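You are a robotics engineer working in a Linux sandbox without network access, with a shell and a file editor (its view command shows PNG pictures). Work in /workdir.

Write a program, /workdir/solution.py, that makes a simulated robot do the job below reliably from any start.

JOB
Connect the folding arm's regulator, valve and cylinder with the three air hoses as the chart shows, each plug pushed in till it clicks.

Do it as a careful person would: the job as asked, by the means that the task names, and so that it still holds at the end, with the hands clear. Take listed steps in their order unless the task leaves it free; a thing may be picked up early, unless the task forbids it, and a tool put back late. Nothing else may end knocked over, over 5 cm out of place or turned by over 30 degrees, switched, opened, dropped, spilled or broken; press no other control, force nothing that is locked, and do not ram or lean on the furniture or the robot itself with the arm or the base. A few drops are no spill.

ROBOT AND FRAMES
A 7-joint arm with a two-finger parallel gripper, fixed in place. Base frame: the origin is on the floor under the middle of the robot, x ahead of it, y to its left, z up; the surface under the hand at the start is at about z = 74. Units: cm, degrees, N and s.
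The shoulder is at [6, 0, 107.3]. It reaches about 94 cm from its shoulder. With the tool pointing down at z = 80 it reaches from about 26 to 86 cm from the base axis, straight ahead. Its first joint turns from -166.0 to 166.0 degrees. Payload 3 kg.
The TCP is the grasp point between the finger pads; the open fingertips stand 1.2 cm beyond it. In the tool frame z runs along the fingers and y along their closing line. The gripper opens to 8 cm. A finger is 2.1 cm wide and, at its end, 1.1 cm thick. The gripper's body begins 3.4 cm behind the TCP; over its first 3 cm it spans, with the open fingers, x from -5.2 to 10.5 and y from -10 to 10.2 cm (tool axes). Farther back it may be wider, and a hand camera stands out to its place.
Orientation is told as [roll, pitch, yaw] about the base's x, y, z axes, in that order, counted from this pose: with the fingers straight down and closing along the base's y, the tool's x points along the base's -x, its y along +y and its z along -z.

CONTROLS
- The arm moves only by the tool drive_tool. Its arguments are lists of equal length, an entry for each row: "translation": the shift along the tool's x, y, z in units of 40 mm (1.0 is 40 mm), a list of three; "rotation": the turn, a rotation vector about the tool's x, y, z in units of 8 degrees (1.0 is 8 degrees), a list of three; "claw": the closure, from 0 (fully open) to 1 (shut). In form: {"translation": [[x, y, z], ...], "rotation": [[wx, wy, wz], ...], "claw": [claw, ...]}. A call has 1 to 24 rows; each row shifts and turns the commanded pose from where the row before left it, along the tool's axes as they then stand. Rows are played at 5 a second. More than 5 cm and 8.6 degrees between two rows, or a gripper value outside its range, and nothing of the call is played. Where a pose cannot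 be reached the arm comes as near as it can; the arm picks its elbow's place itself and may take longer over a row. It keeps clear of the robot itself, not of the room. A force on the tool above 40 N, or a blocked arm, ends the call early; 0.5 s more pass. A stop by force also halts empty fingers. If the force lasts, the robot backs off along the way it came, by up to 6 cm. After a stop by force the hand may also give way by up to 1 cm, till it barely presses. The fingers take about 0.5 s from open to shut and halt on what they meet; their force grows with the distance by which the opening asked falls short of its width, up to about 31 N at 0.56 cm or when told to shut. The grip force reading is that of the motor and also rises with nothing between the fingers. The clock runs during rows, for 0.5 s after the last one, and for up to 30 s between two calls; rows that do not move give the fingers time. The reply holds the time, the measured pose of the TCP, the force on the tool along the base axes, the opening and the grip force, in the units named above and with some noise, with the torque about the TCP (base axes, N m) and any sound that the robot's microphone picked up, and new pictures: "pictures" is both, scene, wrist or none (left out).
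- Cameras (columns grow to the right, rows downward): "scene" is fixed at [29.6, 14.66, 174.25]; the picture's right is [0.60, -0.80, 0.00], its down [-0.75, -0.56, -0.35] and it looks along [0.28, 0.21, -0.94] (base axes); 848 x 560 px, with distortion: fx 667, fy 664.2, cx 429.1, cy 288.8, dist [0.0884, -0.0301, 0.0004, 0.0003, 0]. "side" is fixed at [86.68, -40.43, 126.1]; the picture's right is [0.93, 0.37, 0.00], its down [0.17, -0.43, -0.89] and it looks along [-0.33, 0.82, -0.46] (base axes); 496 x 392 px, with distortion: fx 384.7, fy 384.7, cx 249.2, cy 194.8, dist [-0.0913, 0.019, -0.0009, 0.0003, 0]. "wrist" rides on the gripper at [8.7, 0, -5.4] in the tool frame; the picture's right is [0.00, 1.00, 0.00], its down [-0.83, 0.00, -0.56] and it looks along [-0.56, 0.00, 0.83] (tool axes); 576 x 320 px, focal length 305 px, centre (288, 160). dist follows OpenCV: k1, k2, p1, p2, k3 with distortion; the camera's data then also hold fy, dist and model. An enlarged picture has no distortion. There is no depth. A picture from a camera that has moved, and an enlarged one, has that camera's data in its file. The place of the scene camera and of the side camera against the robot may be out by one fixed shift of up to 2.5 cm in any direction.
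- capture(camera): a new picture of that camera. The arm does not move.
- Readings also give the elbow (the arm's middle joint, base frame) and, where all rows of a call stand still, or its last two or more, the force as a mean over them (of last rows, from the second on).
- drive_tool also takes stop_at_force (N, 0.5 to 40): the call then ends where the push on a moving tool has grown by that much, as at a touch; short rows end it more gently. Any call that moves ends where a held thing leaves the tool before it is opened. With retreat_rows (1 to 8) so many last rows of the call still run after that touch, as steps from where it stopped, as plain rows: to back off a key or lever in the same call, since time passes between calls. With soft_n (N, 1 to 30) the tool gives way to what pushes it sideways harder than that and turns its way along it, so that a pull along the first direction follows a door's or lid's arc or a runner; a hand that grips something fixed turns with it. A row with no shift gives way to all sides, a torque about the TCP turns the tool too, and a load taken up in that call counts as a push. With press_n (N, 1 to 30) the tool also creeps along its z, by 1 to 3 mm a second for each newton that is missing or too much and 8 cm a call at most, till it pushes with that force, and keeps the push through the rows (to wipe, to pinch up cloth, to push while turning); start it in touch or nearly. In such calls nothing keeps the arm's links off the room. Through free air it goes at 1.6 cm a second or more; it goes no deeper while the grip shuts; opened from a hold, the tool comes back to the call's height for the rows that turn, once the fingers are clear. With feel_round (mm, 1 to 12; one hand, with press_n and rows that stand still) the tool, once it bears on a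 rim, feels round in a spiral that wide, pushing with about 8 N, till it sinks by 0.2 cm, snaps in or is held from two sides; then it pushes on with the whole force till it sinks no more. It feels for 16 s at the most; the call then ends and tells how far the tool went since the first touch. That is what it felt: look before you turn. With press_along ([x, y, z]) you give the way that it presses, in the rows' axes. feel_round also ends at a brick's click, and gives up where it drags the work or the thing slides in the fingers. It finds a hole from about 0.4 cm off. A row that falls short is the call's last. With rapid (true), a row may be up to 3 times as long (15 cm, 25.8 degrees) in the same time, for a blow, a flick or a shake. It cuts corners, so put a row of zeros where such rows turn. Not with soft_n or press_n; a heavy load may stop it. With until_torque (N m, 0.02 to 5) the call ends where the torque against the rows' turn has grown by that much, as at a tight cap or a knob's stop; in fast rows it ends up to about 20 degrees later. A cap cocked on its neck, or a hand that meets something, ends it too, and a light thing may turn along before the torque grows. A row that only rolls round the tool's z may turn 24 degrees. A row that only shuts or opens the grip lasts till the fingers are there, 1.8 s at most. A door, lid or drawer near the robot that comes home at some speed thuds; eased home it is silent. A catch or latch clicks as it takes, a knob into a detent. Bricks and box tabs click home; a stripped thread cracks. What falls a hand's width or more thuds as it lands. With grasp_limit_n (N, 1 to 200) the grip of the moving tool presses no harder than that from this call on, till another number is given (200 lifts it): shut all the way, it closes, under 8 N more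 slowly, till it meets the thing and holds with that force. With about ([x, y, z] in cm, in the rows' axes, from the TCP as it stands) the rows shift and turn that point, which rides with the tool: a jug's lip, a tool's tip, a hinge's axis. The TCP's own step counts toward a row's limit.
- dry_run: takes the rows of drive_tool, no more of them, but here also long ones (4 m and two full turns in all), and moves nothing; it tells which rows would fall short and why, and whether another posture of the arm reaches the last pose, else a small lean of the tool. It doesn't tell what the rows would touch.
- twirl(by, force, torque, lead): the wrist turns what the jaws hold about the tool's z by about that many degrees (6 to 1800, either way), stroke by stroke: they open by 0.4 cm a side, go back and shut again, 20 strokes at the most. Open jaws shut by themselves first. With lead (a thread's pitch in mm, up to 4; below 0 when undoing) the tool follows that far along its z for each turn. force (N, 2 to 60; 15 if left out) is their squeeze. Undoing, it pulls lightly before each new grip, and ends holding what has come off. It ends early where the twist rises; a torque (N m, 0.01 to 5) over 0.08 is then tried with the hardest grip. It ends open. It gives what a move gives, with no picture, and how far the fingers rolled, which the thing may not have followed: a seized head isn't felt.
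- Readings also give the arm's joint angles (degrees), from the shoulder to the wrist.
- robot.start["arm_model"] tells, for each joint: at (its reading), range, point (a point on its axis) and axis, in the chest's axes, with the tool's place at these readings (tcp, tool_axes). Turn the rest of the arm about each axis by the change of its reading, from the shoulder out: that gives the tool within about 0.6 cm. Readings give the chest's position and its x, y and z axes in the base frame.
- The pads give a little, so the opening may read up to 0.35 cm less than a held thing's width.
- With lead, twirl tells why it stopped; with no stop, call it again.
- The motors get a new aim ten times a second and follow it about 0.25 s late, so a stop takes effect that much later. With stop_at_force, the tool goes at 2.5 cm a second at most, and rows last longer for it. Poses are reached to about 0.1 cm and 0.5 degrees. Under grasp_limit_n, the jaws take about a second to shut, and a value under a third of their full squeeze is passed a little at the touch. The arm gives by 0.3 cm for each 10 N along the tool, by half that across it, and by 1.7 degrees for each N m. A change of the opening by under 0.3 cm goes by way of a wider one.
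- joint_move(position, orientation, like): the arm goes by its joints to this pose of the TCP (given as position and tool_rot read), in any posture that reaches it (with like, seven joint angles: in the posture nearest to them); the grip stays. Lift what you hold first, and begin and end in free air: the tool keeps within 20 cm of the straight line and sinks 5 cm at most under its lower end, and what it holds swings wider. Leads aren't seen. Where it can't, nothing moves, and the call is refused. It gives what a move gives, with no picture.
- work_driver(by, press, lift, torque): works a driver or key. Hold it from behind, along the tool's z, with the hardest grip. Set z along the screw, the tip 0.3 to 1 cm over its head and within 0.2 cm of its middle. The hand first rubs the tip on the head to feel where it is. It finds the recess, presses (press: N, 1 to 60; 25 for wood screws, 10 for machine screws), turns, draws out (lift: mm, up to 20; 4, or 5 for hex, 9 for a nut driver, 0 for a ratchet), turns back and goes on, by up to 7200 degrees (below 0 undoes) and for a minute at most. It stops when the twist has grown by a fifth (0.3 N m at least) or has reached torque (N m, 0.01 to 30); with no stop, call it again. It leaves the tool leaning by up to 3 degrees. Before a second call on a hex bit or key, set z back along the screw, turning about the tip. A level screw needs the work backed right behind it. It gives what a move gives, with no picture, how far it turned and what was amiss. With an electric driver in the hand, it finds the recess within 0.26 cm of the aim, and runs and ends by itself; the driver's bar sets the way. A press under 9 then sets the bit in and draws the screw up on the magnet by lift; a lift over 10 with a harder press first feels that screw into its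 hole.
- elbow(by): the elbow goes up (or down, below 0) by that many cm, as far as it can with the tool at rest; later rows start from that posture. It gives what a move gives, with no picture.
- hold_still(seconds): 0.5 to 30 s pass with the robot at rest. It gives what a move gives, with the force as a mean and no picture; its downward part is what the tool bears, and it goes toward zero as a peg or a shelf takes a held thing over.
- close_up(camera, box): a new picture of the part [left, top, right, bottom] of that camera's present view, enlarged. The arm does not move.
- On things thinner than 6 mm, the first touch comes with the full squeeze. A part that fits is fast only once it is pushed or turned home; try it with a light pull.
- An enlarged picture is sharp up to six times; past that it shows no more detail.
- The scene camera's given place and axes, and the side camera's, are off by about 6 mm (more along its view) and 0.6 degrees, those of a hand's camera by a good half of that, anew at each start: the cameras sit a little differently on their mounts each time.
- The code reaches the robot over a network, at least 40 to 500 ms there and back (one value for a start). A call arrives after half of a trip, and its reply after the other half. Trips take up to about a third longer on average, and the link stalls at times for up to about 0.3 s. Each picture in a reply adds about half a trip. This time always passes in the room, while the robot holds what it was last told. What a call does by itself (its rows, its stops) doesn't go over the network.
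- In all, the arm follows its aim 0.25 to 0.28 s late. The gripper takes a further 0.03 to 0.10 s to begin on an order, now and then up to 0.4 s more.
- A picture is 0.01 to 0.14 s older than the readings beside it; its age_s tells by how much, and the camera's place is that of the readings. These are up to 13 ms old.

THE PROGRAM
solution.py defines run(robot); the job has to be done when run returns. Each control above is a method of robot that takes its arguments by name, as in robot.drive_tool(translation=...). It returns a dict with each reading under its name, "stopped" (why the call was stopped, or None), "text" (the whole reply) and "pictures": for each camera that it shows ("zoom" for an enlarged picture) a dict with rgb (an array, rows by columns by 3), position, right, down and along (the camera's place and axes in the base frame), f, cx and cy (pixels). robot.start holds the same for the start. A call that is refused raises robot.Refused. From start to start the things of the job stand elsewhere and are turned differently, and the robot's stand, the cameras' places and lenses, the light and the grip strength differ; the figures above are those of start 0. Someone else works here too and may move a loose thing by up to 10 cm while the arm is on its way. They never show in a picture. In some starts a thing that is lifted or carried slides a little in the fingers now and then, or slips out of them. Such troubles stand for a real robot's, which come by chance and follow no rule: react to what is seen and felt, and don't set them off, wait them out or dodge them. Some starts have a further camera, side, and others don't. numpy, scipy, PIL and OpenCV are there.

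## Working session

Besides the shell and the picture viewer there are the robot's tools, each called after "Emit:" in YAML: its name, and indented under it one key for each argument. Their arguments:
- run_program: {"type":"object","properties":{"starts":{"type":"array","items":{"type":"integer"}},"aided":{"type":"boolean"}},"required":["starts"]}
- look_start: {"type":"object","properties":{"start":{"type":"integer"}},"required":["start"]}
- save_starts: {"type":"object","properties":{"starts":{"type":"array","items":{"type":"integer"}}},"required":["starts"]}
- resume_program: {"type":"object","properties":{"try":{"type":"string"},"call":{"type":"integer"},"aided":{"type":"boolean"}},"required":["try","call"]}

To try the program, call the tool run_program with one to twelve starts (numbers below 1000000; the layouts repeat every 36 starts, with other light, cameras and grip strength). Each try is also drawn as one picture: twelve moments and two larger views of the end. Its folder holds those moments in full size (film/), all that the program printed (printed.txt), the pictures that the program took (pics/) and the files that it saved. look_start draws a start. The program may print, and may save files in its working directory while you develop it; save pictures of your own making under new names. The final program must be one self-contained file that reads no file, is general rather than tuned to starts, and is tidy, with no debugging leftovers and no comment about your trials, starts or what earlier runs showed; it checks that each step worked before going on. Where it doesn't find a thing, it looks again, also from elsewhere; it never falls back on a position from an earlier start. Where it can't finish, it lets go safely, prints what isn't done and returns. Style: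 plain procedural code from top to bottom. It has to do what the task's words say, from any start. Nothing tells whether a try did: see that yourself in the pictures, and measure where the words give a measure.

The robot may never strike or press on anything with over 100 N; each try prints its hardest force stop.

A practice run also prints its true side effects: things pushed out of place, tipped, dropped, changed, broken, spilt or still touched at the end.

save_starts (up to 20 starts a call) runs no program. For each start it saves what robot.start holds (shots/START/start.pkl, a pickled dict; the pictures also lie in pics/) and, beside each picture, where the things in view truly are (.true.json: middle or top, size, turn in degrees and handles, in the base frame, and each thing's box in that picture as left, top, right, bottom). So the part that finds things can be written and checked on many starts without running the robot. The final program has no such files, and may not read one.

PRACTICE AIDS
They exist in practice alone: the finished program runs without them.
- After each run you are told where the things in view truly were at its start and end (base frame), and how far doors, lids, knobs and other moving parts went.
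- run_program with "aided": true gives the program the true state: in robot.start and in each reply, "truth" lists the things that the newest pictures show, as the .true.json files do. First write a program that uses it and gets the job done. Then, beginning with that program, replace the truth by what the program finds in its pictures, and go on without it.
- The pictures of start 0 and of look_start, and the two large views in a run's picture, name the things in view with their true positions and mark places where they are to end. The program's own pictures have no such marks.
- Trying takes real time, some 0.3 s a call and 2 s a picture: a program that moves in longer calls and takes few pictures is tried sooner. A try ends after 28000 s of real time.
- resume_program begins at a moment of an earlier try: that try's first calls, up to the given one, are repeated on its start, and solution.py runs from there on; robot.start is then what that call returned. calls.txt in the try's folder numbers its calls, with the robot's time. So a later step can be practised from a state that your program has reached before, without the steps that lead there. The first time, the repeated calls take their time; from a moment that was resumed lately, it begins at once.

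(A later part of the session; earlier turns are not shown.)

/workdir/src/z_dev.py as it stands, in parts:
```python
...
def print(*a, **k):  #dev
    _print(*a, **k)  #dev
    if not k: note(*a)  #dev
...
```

```bash
cd /workdir && sed -n 800,1180p solution.py
```

```text
    tip = plug[:2] + (TIP - 0.6) * turn(plug[3])[:2, 0]
    return sum((np.linalg.norm(cloud[:, :2] - tip, axis=1) < 1.4).sum()
               for other, cloud in clouds.items() if other != colour) >= 5


def buries(job, port, plug):
    """How far a job's hose, once it is in, would hang over the plug for another port or fence it
    in, from 0 to 1."""
    if port in CHART[job["colour"]]:
        return 0.0
    left, right = (PORT_Y[end] for end in CHART[job["colour"]])
    fenced = job["last"] and right < plug[1] < left and not right <= PORT_Y[port] <= left
    overhang = 11.0 if job["port"] == "UP" else 17.0
    beneath = ramp(-abs(plug[1] - PORT_Y[job["port"]]), -5.0, -2.5)
    return max(beneath, fenced) * ramp(plug[0] + overhang, -4.0, 4.0)


def next_job(jobs, record):
    """The job whose turn it is, and whether its plug is only to be drawn into the open."""
    def rank(job):
        burial = sum(buries(job, other["port"], other["plug"]) - buries(other, job["port"], job["plug"])
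                     for other in jobs)
        at_edge = 1.0 - ramp(job["plug"][0] - BENCH_EDGE, 1.5, 3.0)
        return (PORT_TURN[job["port"]] + burial + 0.45 * job["pinned"] + 0.25 * (job["room"] <= 0.0)
                + 0.7 * max(record[job["port"]]["rounds"] - 2, 0) - 3.0 * at_edge)

    job = min(jobs, key=rank)
    if job["room"] <= 0.0 or record[job["port"]]["misses"] >= 2:
        return job, True
    for other in jobs:
        if buries(job, other["port"], other["plug"]) > 0.5:
            mover = job if other["pinned"] and buries(other, job["port"], job["plug"]) > 0.5 else other
            if len(record[mover["port"]]["drags"]) < 2:
                return mover, True
    return job, False


def along_hose(plug, cloud, length):
    """Places on a plug's hose, from the plug on, each with the heading toward the plug."""
    way = -turn(plug[3])[:2, 0]
    point, places = plug[:2] + 2.6 * way, []
    for _ in range(int(length / 1.2)):
        point = point + 1.2 * way
        near = cloud[(np.linalg.norm(cloud[:, :2] - point, axis=1) < 0.9) & (cloud[:, 3] < 0.5)]
        if len(near) >= 4:
            pull = near[:, :2].mean(axis=0) - point
            pull = pull - (pull @ way) * way
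            point, way = point + pull, (way + 0.7 * pull) / np.linalg.norm(way + 0.7 * pull)
            places.append(np.r_[point, np.median(near[:, 2]), np.degrees(np.arctan2(-way[1], -way[0])), 0.0])
    return places


def unseen_jobs(bot, scene):
    """Jobs for plugs that are out of sight, each put where its hose is last seen."""
    jobs = []
    for colour, ports in CHART.items():
        for port, known in (ports, ports[::-1]):
            if known in scene["in_port"] and port not in scene["in_port"] and port not in bot["clicked"]:
                for end in along_hose(scene["in_port"][known], scene["clouds"][colour], 42.0)[-1:]:
                    plug = np.r_[end[:3] - 2.0 * turn(end[3])[:, 0], wrapped(end[3] + 180.0), 0.0]
                    jobs.append({"colour": colour, "plug": plug, "port": port, "room": -9.0,
                                 "last": True, "pinned": False, "unseen": True})
    return jobs


def drag_grips(bot, scene, job):
    """The places on a plug and its hose that the fingers can get at, each with its best grip."""
    plug, colour = job["plug"], job["colour"]
    grips = []
    for place in ([] if job.get("unseen") else [plug]) + along_hose(plug, scene["clouds"][colour], 20.0):
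        gap, width = (2.4, PLUG_WIDTH) if place is plug else (1.6, HOSE_WIDTH)
        soft = hose_points(scene["clouds"], colour, place)
        poses = [grip_pose(np.r_[place[:3], place[3] + about, 0.0], tilt, 0.0)
                 for about in (0.0, 180.0) for tilt in (5.0, -15.0, 25.0)]
        rooms = [grip_room(bot, pose, gap, scene["rigid"], soft) - abs(pose[3]) / 600.0 for pose in poses]
        if max(rooms) > -0.6:
            grips.append({"pose": poses[np.argmax(rooms)], "gap": gap, "width": width, "place": place,
                          "merit": max(rooms) + min(max(rooms), 0.0)})
    return grips


def resting_places(bot, scene, job, jobs, others):
    """Places where a job's plug could lie, each with its merit. There the plug has swung toward the
    rail, by the side of its hose on which the place is."""
    plug, port = job["plug"], job["port"]
    anchors = [seat(end)[:2] for end in CHART[job["colour"]] if end in scene["in_port"]]
    places = []
    for x in (-9.0, -13.0, -17.0):
        for y in plug[1] + np.arange(-15.0, 15.1, 2.5):
            lowest = -120.0 if y > scene["clouds"][job["colour"]][:, 1].mean() else -240.0
            heading = (plug[3] - lowest) % 360.0 + lowest
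            most = max(60.0, abs(heading) / 2.0)
            heading -= np.clip(heading, -most, most) * (abs(heading) > 30.0)
            laid = np.array([x, y, HEX_FLAT, heading, 0.0])
            way = np.linalg.norm(laid[:2] - plug[:2])
            if way >= 4.0 and all(np.linalg.norm(laid[:2] - anchor) < 29.0 for anchor in anchors):
                soft = hose_points(others, job["colour"], laid, 0.0)
                room = min(grip_room(bot, plug_grip(laid, PORT_TILTS[port][0]), gap, scene["rigid"], soft)
                           for gap in (3.2, 5.0))
                burial = sum(buries(other, port, laid) for other in jobs)
                to_cross = sum((y - PORT_Y[other]) * (PORT_Y[port] - PORT_Y[other]) < 0.0
                               for other in PORT_Y if other not in CHART[job["colour"]])
                merit = room - burial - 0.35 * to_cross - 0.02 * way - 0.03 * max(plug[0] - x, 0.0)
                places.append((merit - 0.015 * abs(y - PORT_Y[port]), laid))
    return places


def plan_drag(bot, scene, job, jobs, tried):
    """The best way, unlike those tried, to draw a job's plug into the open: a grip on it or on its
    hose, with the goal to take that grip to. None if there is no way."""
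    plug = job["plug"]
    others = {colour: cloud for colour, cloud in scene["clouds"].items() if colour != job["colour"]}
    places = resting_places(bot, scene, job, jobs, others)
    plans = []
    for grip in drag_grips(bot, scene, job):
        pose = grip["pose"]
        distance = np.linalg.norm(pose[:2] - plug[:2])
        for merit, laid in places:
            swing = (laid[3] - plug[3] + 180.0) % 360.0 - 180.0
            offset = turn(swing) @ (pose[:3] - plug[:3])
            goal = np.r_[laid[:2] + offset[:2], pose[2], pose[3] + swing, pose[4:]]
            pull = (goal - pose)[:2] @ turn(grip["place"][3])[:2, :2]
            lost = np.hypot(max(pull[0], 0.0), pull[1]) * ramp(distance, 5.0, 15.0)
            again = sum(1.5 * np.exp(-np.linalg.norm(np.r_[pose[:2], goal[:2]] - earlier) / 5.0)
                        + 0.7 * (np.linalg.norm(pose[:2] - earlier[:2]) < 1.0) for earlier in tried)
            cost = 0.05 * distance + 0.12 * lost + again
            plans.append(dict(grip, goal=goal, merit=merit + grip["merit"] - cost))
    best = None
    for plan in sorted(plans, key=lambda plan: -plan["merit"])[:150]:
        if best and best["merit"] >= plan["merit"]:
            break
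        steps = np.linspace(plan["pose"], plan["goal"], 11)[1:]
        soft = hose_points(others, job["colour"], steps[4], 0.0)
        rooms = [grip_room(bot, shifted(step, DRAG_LIFT * UP), plan["width"], scene["rigid"], soft)
                 for step in steps]
        plan["merit"] += np.minimum(rooms, 0.0).sum()
        if min(rooms) > -2.0 and (best is None or plan["merit"] > best["merit"]):
            best = plan
    return best


# ---------------------------------------------------------------- handling plugs

def hover_over(bot, pose, gap):
    """Bring the open hand over a grip."""
    rise(bot)
    bot["claw"] = 1.0 - gap / FULL_GAP
    above = shifted(pose, 6.0 * UP)
    return (move(bot, aloft(bot, pose), shifted(pose, 12.0 * UP))
            and move(bot, above, rest=2, stop_at_force=5))


def take_hold(bot, pose, width):
    """Come down on a grip and shut the fingers. Tells whether they hold a thing of this width."""
    above = shifted(pose, 1.8 * UP)
    if not (move(bot, above, step=0.5, stop_at_force=6) and settle_on(bot, above, 0.12, stop_at_force=6)):
        return False
    move(bot, pose, step=0.25, stop_at_force=6)
    if tool_pose(bot)[2] > pose[2] + 0.3:
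        return False
    gap = set_gap(bot, 0.0)
    return abs(gap - width) < 0.27


def let_go(bot, wider=1.0):
    """Open the fingers by this much and take them off the thing."""
    if bot["claw"] == 1.0:
        set_gap(bot, bot["reply"]["finger_gap"] + wider)
    here = tool_pose(bot)
    if here[2] < CARRY_Z:
        way = -tool_axes(here)[:, 2] if here[2] > PORT_Z - 1.0 else UP
        move(bot, shifted(here, 4.0 * way), step=1.0, stop_at_force=10)


def set_down(bot, height):
    """Lower what the hand holds until it lies on the bench or on something, and let go of it."""
    here = tool_pose(bot)
    move(bot, np.r_[here[:2], height, here[3:]], step=0.4, stop_at_force=4)
    let_go(bot, 2.4)


def holds(bot, width):
    return abs(bot["reply"]["finger_gap"] - width) < 0.27


def carry_path(start, goal, rigid):
    """The poses by which the hand takes a plug up and round to a pose before a port."""
    lift = CARRY_Z - PORT_Z
    hand = finger_boxes(1.6) + list(HAND_BODY)
    for x in (-7.0, -10.0, -13.0, -16.0):
        lifted = np.r_[start[:2], max(goal[2] + lift, start[2]), start[3:]]
        path = [np.r_[min(start[0], x), lifted[1:]], np.r_[x, goal[1], lifted[2], goal[3:]]]
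        steps = [path[0] + (path[1] - path[0]) * part for part in np.linspace(0.0, 1.0, 25)]
        if all(clearance(step, hand, rigid) > 1.0 for step in steps):
            break
    return [lifted] + path + [np.r_[-6.0, goal[1:]]]


def push_home(bot, home):
    """Push the held plug into the port before it, feeling for the bore where it meets the rim.
    Tells whether it clicked."""
    bot["heard"] = ""
    move(bot, shifted(home, 0.8 * AHEAD), step=0.2, stop_at_force=18)
    for width in (6, 11):
        if "snap" in bot["heard"] or not holds(bot, PLUG_WIDTH):
            break
        short = min(tool_pose(bot)[0] - home[0], 0.0) - 0.3
        move(bot, shifted(home, short * AHEAD), step=0.3, stop_at_force=10)
        still = [[0.0, 0.0, 0.0]] * 4
        take_reply(bot, bot["robot"].drive_tool(
            translation=still, rotation=still, claw=[1.0] * 4, press_n=16, feel_round=width,
            press_along=(tool_axes(home).T @ AHEAD).tolist()))
    return "snap" in bot["heard"]


def connect(bot, scene, job):
    """Pick a plug up and push it into its port. Tells what went wrong, or None."""
    plug, port = job["plug"], job["port"]
    if not hover_over(bot, plug_grip(plug, job["tilt"], job["skew"]), job["gap"]):
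        return "the hand did not get over the plug"
    patches = patches_around(scene["views"] + [read_colours(hand_view(bot))], job["colour"], plug[:3])
    close = fit_plug(patches, plug)
    if max(faults(close, patches[-1:]), default=0.0) > 0.22 or np.linalg.norm(close[:3] - plug[:3]) > 0.6:
        return "the plug no longer lies where it was seen"
    plug = level(close)
    grip = plug_grip(plug, job["tilt"], job["skew"])
    if not take_hold(bot, grip, PLUG_WIDTH):
        return "the fingers did not get hold of the plug"
    grip = tool_pose(bot)
    offset = in_frame_of(np.r_[plug[:3], grip[3], plug[4]], grip[:3]) * [1.0, 0.0, 1.0]
    home = np.r_[seat(port)[:3] + offset, 0.0, grip[4] - plug[4], 0.0]
    before = shifted(home, -1.9 * AHEAD)
    if lies_over_tip(scene["clouds"], job["colour"], plug):
        move(bot, shifted(grip, 0.2 * UP - 3.0 * turn(grip[3])[:, 0]), step=0.5, stop_at_force=5)
    path = carry_path(tool_pose(bot), home, scene["rigid"])
    if move(bot, *path, before, step=2.0, stop_at_force=7):
        settle_on(bot, before, stop_at_force=7)
    if not holds(bot, PLUG_WIDTH):
        return "the plug slipped out of the fingers"
    arrived = np.linalg.norm(tool_pose(bot)[:3] - before[:3]) < 1.3
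    if arrived and push_home(bot, home):
        return None
    here = tool_pose(bot)
    move(bot, np.r_[min(here[0], -10.0), here[1:]], step=1.0, stop_at_force=12)
    set_down(bot, grip[2])
    return "it did not click" if arrived else "its way was blocked"


def press_home(bot, plug, port, force):
    """Push on a plug that sits in its port but is not known to be home. Tells what went wrong, or None."""
    plug = np.r_[plug[0], seat(port)[1:]]
    grip = grip_pose(plug, PORT_TILTS[port][0], GRIP_BACK)
    if not (hover_over(bot, shifted(grip, -3.0 * AHEAD), 2.6)
            and move(bot, shifted(grip, 2.0 * UP), stop_at_force=5) and take_hold(bot, grip, PLUG_WIDTH)):
        return "the fingers did not get hold of the plug"
    bot["heard"] = ""
    move(bot, shifted(tool_pose(bot), 2.2 * AHEAD), step=0.1, stop_at_force=force)
    return None if "snap" in bot["heard"] or port in bot["clicked"] else "it did not click"


def drag_out(bot, scene, job, jobs, tried):
    """Draw a plug into the open. Tells what went wrong, or None."""
    plan = plan_drag(bot, scene, job, jobs, tried)
    if plan is None:
        return "there is no room to take hold of its hose"
    grip, goal = plan["pose"], plan["goal"]
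    tried.append(np.r_[grip[:2], goal[:2]])
    if not (hover_over(bot, grip, plan["gap"]) and take_hold(bot, grip, plan["width"])):
        return "the fingers did not get hold of its hose"
    arrived = move(bot, shifted(grip, DRAG_LIFT * UP), shifted(goal, DRAG_LIFT * UP), step=0.5, stop_at_force=6)
    set_down(bot, grip[2])
    return None if arrived else "its hose did not come all the way"


def haul_up(bot, scene, job):
    """Bring back a plug that hangs over the bench's edge: lift its hose till the plug hangs free,
    swing it to its port's side and lay the hose down behind it. Tells what went wrong, or None."""
    plans = [plan for plan in drag_grips(bot, scene, job) if plan["pose"][0] < BENCH_EDGE + 8.0]
    if not plans:
        return "there is no room to take hold of its hose"
    plan = max(plans, key=lambda plan: plan["merit"] - 0.1 * plan["pose"][0])
    grip = plan["pose"]
    if not (hover_over(bot, grip, plan["gap"]) and take_hold(bot, grip, plan["width"])):
        return "the fingers did not get hold of its hose"
    side = 1.0 if job["port"] == CHART[job["colour"]][0] else -1.0
    swung = np.r_[grip[:3], -80.0 * side, grip[4:]]
    arrived = move(bot, shifted(grip, [9.0, 0.0, 20.0]), shifted(swung, [6.0, 15.0 * side, 18.0]),
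                   step=0.5, stop_at_force=6)
    move(bot, shifted(swung, [5.0, 6.0 * side, 3.0]), step=0.5, stop_at_force=6)
    set_down(bot, grip[2])
    return None if arrived else "its hose did not come all the way"


# ---------------------------------------------------------------- the job

def find_rail(bot):
    """Find the rail and calibrate on it, looking again from elsewhere where that fails."""
    for variant in range(4):
        if spot_rail(bot, sweep=variant > 0) and measure_rail(bot, variant):
            return True
    return False


def ports_undone(bot, scene):
    """The ports that are not both seen with their plug home and known to have clicked."""
    for colour, ports in CHART.items():
        if scene["loose"][colour]:
            bot["clicked"] -= set(ports) - set(scene["in_port"])
    return [port for port in PORT_Y if port not in bot["clicked"] or port not in scene["in_port"]
            or scene["in_port"][port][0] < -HEX_HALF - 0.35]


def connect_all(bot):
    """Work round by round until every port is done. Gives the ports that are not."""
    record = {port: {"rounds": 0, "misses": 0, "presses": 0, "drags": []} for port in PORT_Y}
    variant = idle = 0
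    for rounds_left in range(ROUNDS, -1, -1):
        scene = survey(bot, variant)
        scene["rigid"] = rigid_points(scene["in_port"])
        undone = ports_undone(bot, scene) or ports_gaping(bot)
        if not undone or not rounds_left or idle > 5:
            return undone
        unsure = [port for port in undone if port in scene["in_port"] and record[port]["presses"] < 4]
        jobs = open_jobs(bot, scene) or (unseen_jobs(bot, scene) if idle >= 2 else [])
        if not unsure and not jobs:
            print("No plug to work on is in sight; looking from elsewhere.")
            variant, idle = variant + 1, idle + 1
            continue
        if unsure:
            port, drag = unsure[0], False
            trouble = press_home(bot, scene["in_port"][port], port, 18 + 4 * record[port]["presses"])
            record[port]["presses"] += 1
        else:
            job, drag = next_job(jobs, record)
            port = job["port"]
            if job.get("unseen") and job["plug"][0] < BENCH_EDGE + 3.0:
                trouble = haul_up(bot, scene, job)
            elif drag:
                trouble = drag_out(bot, scene, job, jobs, record[port]["drags"])
            else:
                trouble = connect(bot, scene, job)
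        let_go(bot)
        outcome = "its plug is drawn into the open" if drag else "its plug is pushed home"
        print(f"{port}: {trouble or outcome}")
        idle = 0
        record[port]["rounds"] += 1
        record[port]["misses"] = 0 if drag or not trouble else record[port]["misses"] + 1
        if drag and trouble:
            variant += 1
        elif not drag and not trouble:
            bot["clicked"].add(port)


def new_state(robot):
    """The robot with its last reply, the grip asked of it, what it heard, the ports that have
    clicked, the working frame and the error of the hand camera's mount."""
    return {"robot": robot, "reply": robot.start, "claw": 0.0, "heard": "", "clicked": set(),
            "origin": BENCH_HEIGHT * UP, "axes": np.eye(3), "mount": np.zeros(6)}


def run(robot):
    bot = new_state(robot)
    try:
        if not find_rail(bot):
            print("Not done: the rail was not found, and no hose is connected.")
            return
        undone = connect_all(bot)
    except robot.Refused as refusal:
        print("The robot refused a move:", refusal)
        undone = [port for port in PORT_Y if port not in bot["clicked"]]
        if bot["claw"] == 1.0:
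            set_down(bot, 1.8)
        rise(bot)
    if undone:
        print("Not done: the ports " + ", ".join(undone) + " are not known to be connected.")
    else:
        print("All six plugs have clicked and sit in their ports.")
```

```bash
cd /workdir && sed -n 80,260p runs/043_start3632/calls.txt | awk '{printf "%s:%s:%s  ", $1,$2,substr($4,1,3)} END {print ""}'; ls runs/043_start3632/pics | tr '\n' ' ' | cut -c1-4000; ls runs/043_start3632/film
```

```text
80:191.9:dri  81:192.1:cap  82:195.1:dri  83:195.2:cap  84:198.4:dri  85:198.6:cap  86:201.8:dri  87:201.9:cap  88:206.5:dri  89:206.7:cap  90:217.6:dri  91:221.2:dri  92:221.3:cap  93:224.9:dri  94:225.8:dri  95:228.0:dri  96:230.3:dri  97:238.0:dri  98:241.1:dri  99:241.2:cap  100:245.6:dri  101:245.7:cap  102:248.7:dri  103:248.8:cap  104:252.0:dri  105:252.1:cap  106:255.3:dri  107:255.4:cap  108:260.0:dri  109:260.1:cap  110:271.4:dri  111:274.9:dri  112:275.0:cap  113:278.4:dri  114:279.3:dri  115:281.6:dri  116:283.8:dri  117:291.5:dri  118:294.6:dri  119:294.7:cap  120:299.1:dri  121:299.2:cap  122:302.2:dri  123:302.3:cap  124:305.5:dri  125:305.6:cap  126:308.9:dri  127:309.0:cap  128:313.6:dri  129:313.7:cap  130:325.8:dri  131:329.3:dri  132:331.8:dri  133:332.6:dri  134:335.2:dri  135:337.4:dri  136:345.3:dri  137:348.3:dri  138:348.5:cap  139:352.9:dri  140:353.0:cap  141:356.2:dri  142:356.3:cap  143:359.5:dri  144:359.7:cap  145:363.1:dri  146:363.2:cap  147:367.8:dri  148:368.0:cap  149:378.9:dri  150:382.4:dri  151:384.8:dri  152:385.7:dri  153:388.1:dri  154:389.6:dri  155:390.8:dri  156:393.1:dri  157:400.9:dri  158:404.4:dri  159:404.6:cap  160:408.9:dri  161:409.0:cap  162:411.8:dri  163:411.9:cap  164:415.0:dri  165:415.1:cap  166:418.1:dri  167:418.2:cap  168:422.7:dri  169:422.8:cap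  170:430.9:dri  171:434.4:dri  172:436.8:dri  173:437.7:dri  174:438.5:dri  175:440.8:dri  176:442.2:dri  177:446.7:dri  178:448.6:dri  179:450.0:dri  180:452.3:dri  181:454.5:dri  182:460.9:dri  183:465.2:dri  184:465.3:cap  185:469.6:dri  186:469.8:cap  187:472.7:dri  188:472.8:cap  189:475.9:dri  190:476.0:cap  191:479.1:dri  192:479.3:cap  193:483.8:dri  194:483.9:cap  195:489.8:dri  196:492.9:joi  197:495.5:dri  198:499.0:dri  199:499.1:cap  200:502.5:dri  201:504.7:dri  202:506.2:dri  203:517.0:dri  204:517.9:dri  205:521.4:dri  206:522.9:dri  207:525.1:dri  208:531.4:dri  209:535.3:dri  210:535.4:cap  211:539.7:dri  212:539.8:cap  213:542.6:dri  214:543.0:cap  215:546.0:dri  216:546.1:cap  217:549.2:dri  218:549.4:cap  219:553.8:dri  220:554.0:cap  221:562.9:dri  222:566.3:dri  223:566.4:cap  224:569.7:dri  225:572.0:dri  226:573.4:dri  227:575.5:dri  228:590.4:dri  229:591.2:dri  230:594.9:dri  231:596.3:dri  232:598.6:dri  233:604.9:dri  234:608.7:dri  235:608.8:cap  236:613.2:dri  237:613.4:cap  238:616.4:dri  239:616.5:cap  240:619.7:dri  241:619.9:cap  242:623.0:dri  243:623.2:cap  244:627.7:dri  245:627.9:cap  246:637.8:dri  247:641.2:dri  248:641.4:cap  249:644.9:dri  250:647.1:dri  251:648.6:dri  252:659.5:dri  253:660.5:dri  254:663.9:dri  255:665.4:dri  256:667.6:dri  257:674.0:dri  258:677.9:dri  259:678.0:cap  260:682.4:dri  
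000_scene.json 000_scene.png 000_side.json 000_side.png 000_wrist.json 000_wrist.png 001_scene.json 001_scene.png 003_wrist.json 003_wrist.png 006_wrist.json 006_wrist.png 008_wrist.json 008_wrist.png 010_wrist.json 010_wrist.png 013_wrist.json 013_wrist.png 015_wrist.json 015_wrist.png 018_wrist.json 018_wrist.png 020_wrist.json 020_wrist.png 022_wrist.json 022_wrist.png 029_wrist.json 029_wrist.png 032_wrist.json 032_wrist.png 034_wrist.json 034_wrist.png 037_wrist.json 037_wrist.png 039_wrist.json 039_wrist.png 042_wrist.json 042_wrist.png 046_wrist.json 046_wrist.png 064_wrist.json 064_wrist.png 066_wrist.json 066_wrist.png 069_wrist.json 069_wrist.png 071_wrist.json 071_wrist.png 074_wrist.json 074_wrist.png 076_wrist.json 076_wrist.png 080_wrist.json 080_wrist.png 100_wrist.json 100_wrist.png 102_wrist.json 102_wrist.png 105_wrist.json 105_wrist.png 107_wrist.json 107_wrist.png 109_wrist.json 109_wrist.png 112_wrist.json 112_wrist.png 116_wrist.json 116_wrist.png 124_wrist.json 124_wrist.png 127_wrist.json 127_wrist.png 129_wrist.json 129_wrist.png 131_wrist.json 131_wrist.png 133_wrist.json 133_wrist.png 136_wrist.json 136_wrist.png 140_wrist.json 140_wrist.png 148_wrist.json 148_wrist.png 150_wrist.json 150_wrist.png 152_wrist.json 152_wrist.png 154_wrist.json 154_wrist.png 157_wrist.json 157_wrist.png 159_wrist.json 159_wrist.png 170_wrist.json 170_wrist.png 172_wrist.json 172_wrist.png 174_wrist.json 174_wrist.png 176_wrist.json 176_wrist.png 178_wrist.json 178_wrist.png 181_wrist.json 181_wrist.png 193_wrist.json 193_wrist.png 196_wrist.json 196_wrist.png 198_wrist.json 198_wrist.png 200_wrist.json 200_wrist.png 202_wrist.json 202_wrist.png 204_wrist.json 204_wrist.png 221_wrist.json 221_wrist.png 223_wrist.json 223_wrist.png 225_wrist.json 225_wrist.png 227_wrist.json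 227_wrist.png 230_wrist.json 230_wrist.png 232_wrist.json 232_wrist.png 237_wrist.json 237_wrist.png 250_wrist.json 250_wrist.png 252_wrist.json 252_wrist.png 254_wrist.json 254_wrist.png 256_wrist.json 256_wrist.png 258_wrist.json 258_wrist.png 260_wrist.json 260_wrist.png 264_wrist.json 264_wrist.png 277_wrist.json 277_wrist.png 279_wrist.json 279_wrist.png 281_wrist.json 281_wrist.png 283_wrist.json 283_wrist.png 285_wrist.json 285_wrist.png 288_wrist.json 288_wrist.png 291_wrist.json 291_wrist.png 303_wrist.json 303_wrist.png 305_wrist.json 305_wrist.png 307_wrist.json 307_wrist.png 309_wrist.json 309_wrist.png 311_wrist.json 311_wrist.png 313_wrist.json 313_wrist.png 318_wrist.json 318_wrist.png 332_wrist.json 332_wrist.png 334_wrist.json 334_wrist.png 336_wrist.json 336_wrist.png 338_wrist.json 338_wrist.png 340_wrist.json 340_wrist.png 342_wrist.json 342_wrist.png 344_wrist.json 344_wrist.png 345_zoom.json 345_zoom.png 346_zoom.json 346_zoom.png 347_zoom.json 347_zoom.png 350_wrist.json 350_wrist.png 351_zoom.json 351_zoom.png 352_zoom.json 352_zoom.png 353_zoom.json 353_zoom.png 
00_0s.png
01_21s.png
02_71s.png
03_104s.png
04_142s.png
05_184s.png
06_260s.png
07_326s.png
08_409s.png
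09_505s.png
10_708s.png
11_790s.png
```

```bash
cd /workdir && cat > solution.py <<'EOF'
def run(robot):
    print(robot.start["text"])
    r = robot.capture(camera="wrist")
    r = robot.close_up(camera="wrist", box=[192, 180, 384, 320])
EOF
```

```text
(no output)
```

Emit:
resume_program:
  try: "043_start3632"
  call: 95

```text
start 3632: the program ran to its end; ended at 226 s after 2 calls; force stops 0; side effects: ar yellow b is still touched; picture: runs/044_start3632/film.png
truly, at the start (base frame, cm): blue air hose middle [17.7, 48.1, 74.4]; blue hose plug middle [26.9, 60.7, 74.7], turned -76.0 degrees; blue hose plug middle [31.7, 41.2, 74.7], turned -76.0 degrees; red air hose middle [49.7, 9.0, 74.4]; red hose plug middle [57.7, 22.4, 74.7], turned -71.0 degrees; red hose plug middle [64.3, 3.5, 74.7], turned -71.0 degrees; yellow air hose middle [37.2, 25.8, 74.4]; yellow hose plug middle [41.3, 40.9, 74.7], turned -55.0 degrees; yellow hose plug middle [52.7, 24.4, 74.7], turned -55.0 degrees
truly, at the end (base frame, cm): blue air hose middle [29.3, 44.9, 75.7]; blue hose plug middle [27.2, 60.6, 74.7], turned -36.0 degrees; blue hose plug middle [45.9, 47.3, 79.2], turned -45.0 degrees; red air hose middle [49.7, 9.0, 74.4]; red hose plug middle [57.7, 22.4, 74.7], turned -71.0 degrees; red hose plug middle [64.3, 3.5, 74.7], turned -71.0 degrees; yellow air hose middle [41.5, 28.1, 76.5]; yellow hose plug middle [49.1, 44.1, 79.2], turned -45.0 degrees; yellow hose plug middle [54.0, 23.6, 75.0], turned -57.0 degrees; hose chart middle [81.5, 43.3, 87.3], turned -48.0 degrees
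time: 225.3
position: [56.91, 22.23, 76.19]
tool_rot: [0.0, -22.3, 18.9]
contact_force: [1.0, -0.4, 1.2]
wrist_torque: [0.03, 0.03, -0.05]
finger_gap: 3.22
finger_force: 0.2
joint angles: [28.6, 35.1, -4.6, 135.1, -1.1, -12.3, 7.6]
elbow: [28.29, 11.28, 128.64]
joints allow a turn about the tool's z of: [270.0, -360.0]
chest position: [-0.0, -0.01, 107.32]
chest axes: [[1.0, 0.0, 0.0], [0.0, 1.0, 0.0], [0.0, 0.0, 1.0]]
stopped in row 7: the force on the tool changed by as much as was asked; the commanded pose now lies on the row's line, as far along as the tool got
```

```bash
cd /workdir && cp solution_v041.py solution.py && ls runs | tail -3
```

```text
043_start3634
043_start3635
044_start3632
```

```bash
cd /workdir && ls runs/044_start3632 runs/044_start3632/pics runs/044_start3632/film; cat runs/044_start3632/printed.txt | head -3
```

```text
runs/044_start3632:
calls.txt
film
film.png
pics
printed.txt
solution.py

runs/044_start3632/film:
00_0s.png
01_15s.png
02_32s.png
03_53s.png
04_75s.png
05_93s.png
06_109s.png
07_123s.png
08_147s.png
09_181s.png
10_204s.png
11_226s.png

runs/044_start3632/pics:
120_wrist.json
120_wrist.png
121_zoom.json
121_zoom.png
time: 225.3
position: [56.91, 22.23, 76.19]
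tool_rot: [0.0, -22.3, 18.9]
```

View /workdir/runs/044_start3632/film.png

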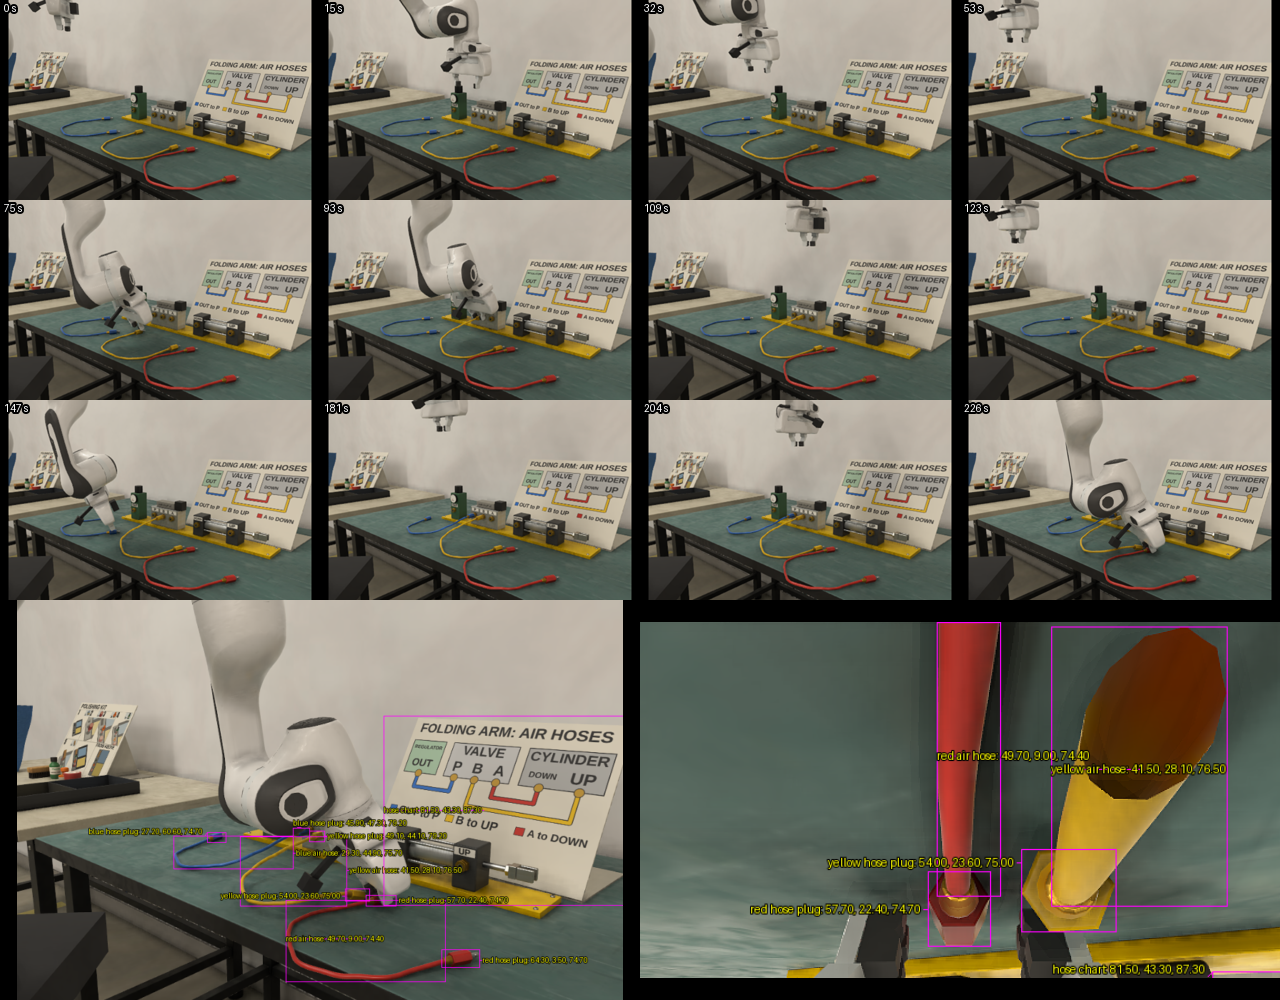

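```bash
cd /workdir && cmp solution.py solution_v041.py && python3 - <<'EOF'
import glob, cv2, numpy as np
dirs = sorted(glob.glob('runs/04[123]_start36*'), key=lambda d: d[-4:])
print(len(dirs))
tiles=[]
for d in dirs:
    f = sorted(glob.glob(d+'/film/*.png'))[-1]
    im = cv2.imread(f)
    tiles.append((d[-4:], im))
print(tiles[0][1].shape)
for k in range(3):
    rows=[]
    for r in range(4):
        row=[]
        for c in range(3):
            n,im = tiles[k*12+r*3+c]
            im = cv2.resize(im,(620,400),interpolation=cv2.INTER_AREA)
            cv2.putText(im,n,(5,25),0,0.8,(0,0,255),2)
            row.append(im)
        rows.append(np.hstack(row))
    cv2.imwrite(f'v/end{k}.png', np.vstack(rows))
EOF
for d in runs/04[123]_start36*; do cmp -s $d/solution.py solution.py || echo differs $d; done; grep -h -v "pushed home\|drawn into" runs/04[123]_start36*/printed.txt | sed 's/^[A-Z]*: //' | sort | uniq -c
```

```text
36
(400, 640, 3)
     36 All six plugs have clicked and sit in their ports.
      1 No plug to work on is in sight; looking from elsewhere.
      1 its hose did not come all the way
      2 the fingers did not get hold of its hose
      2 the fingers did not get hold of the plug
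      5 the plug slipped out of the fingers
```

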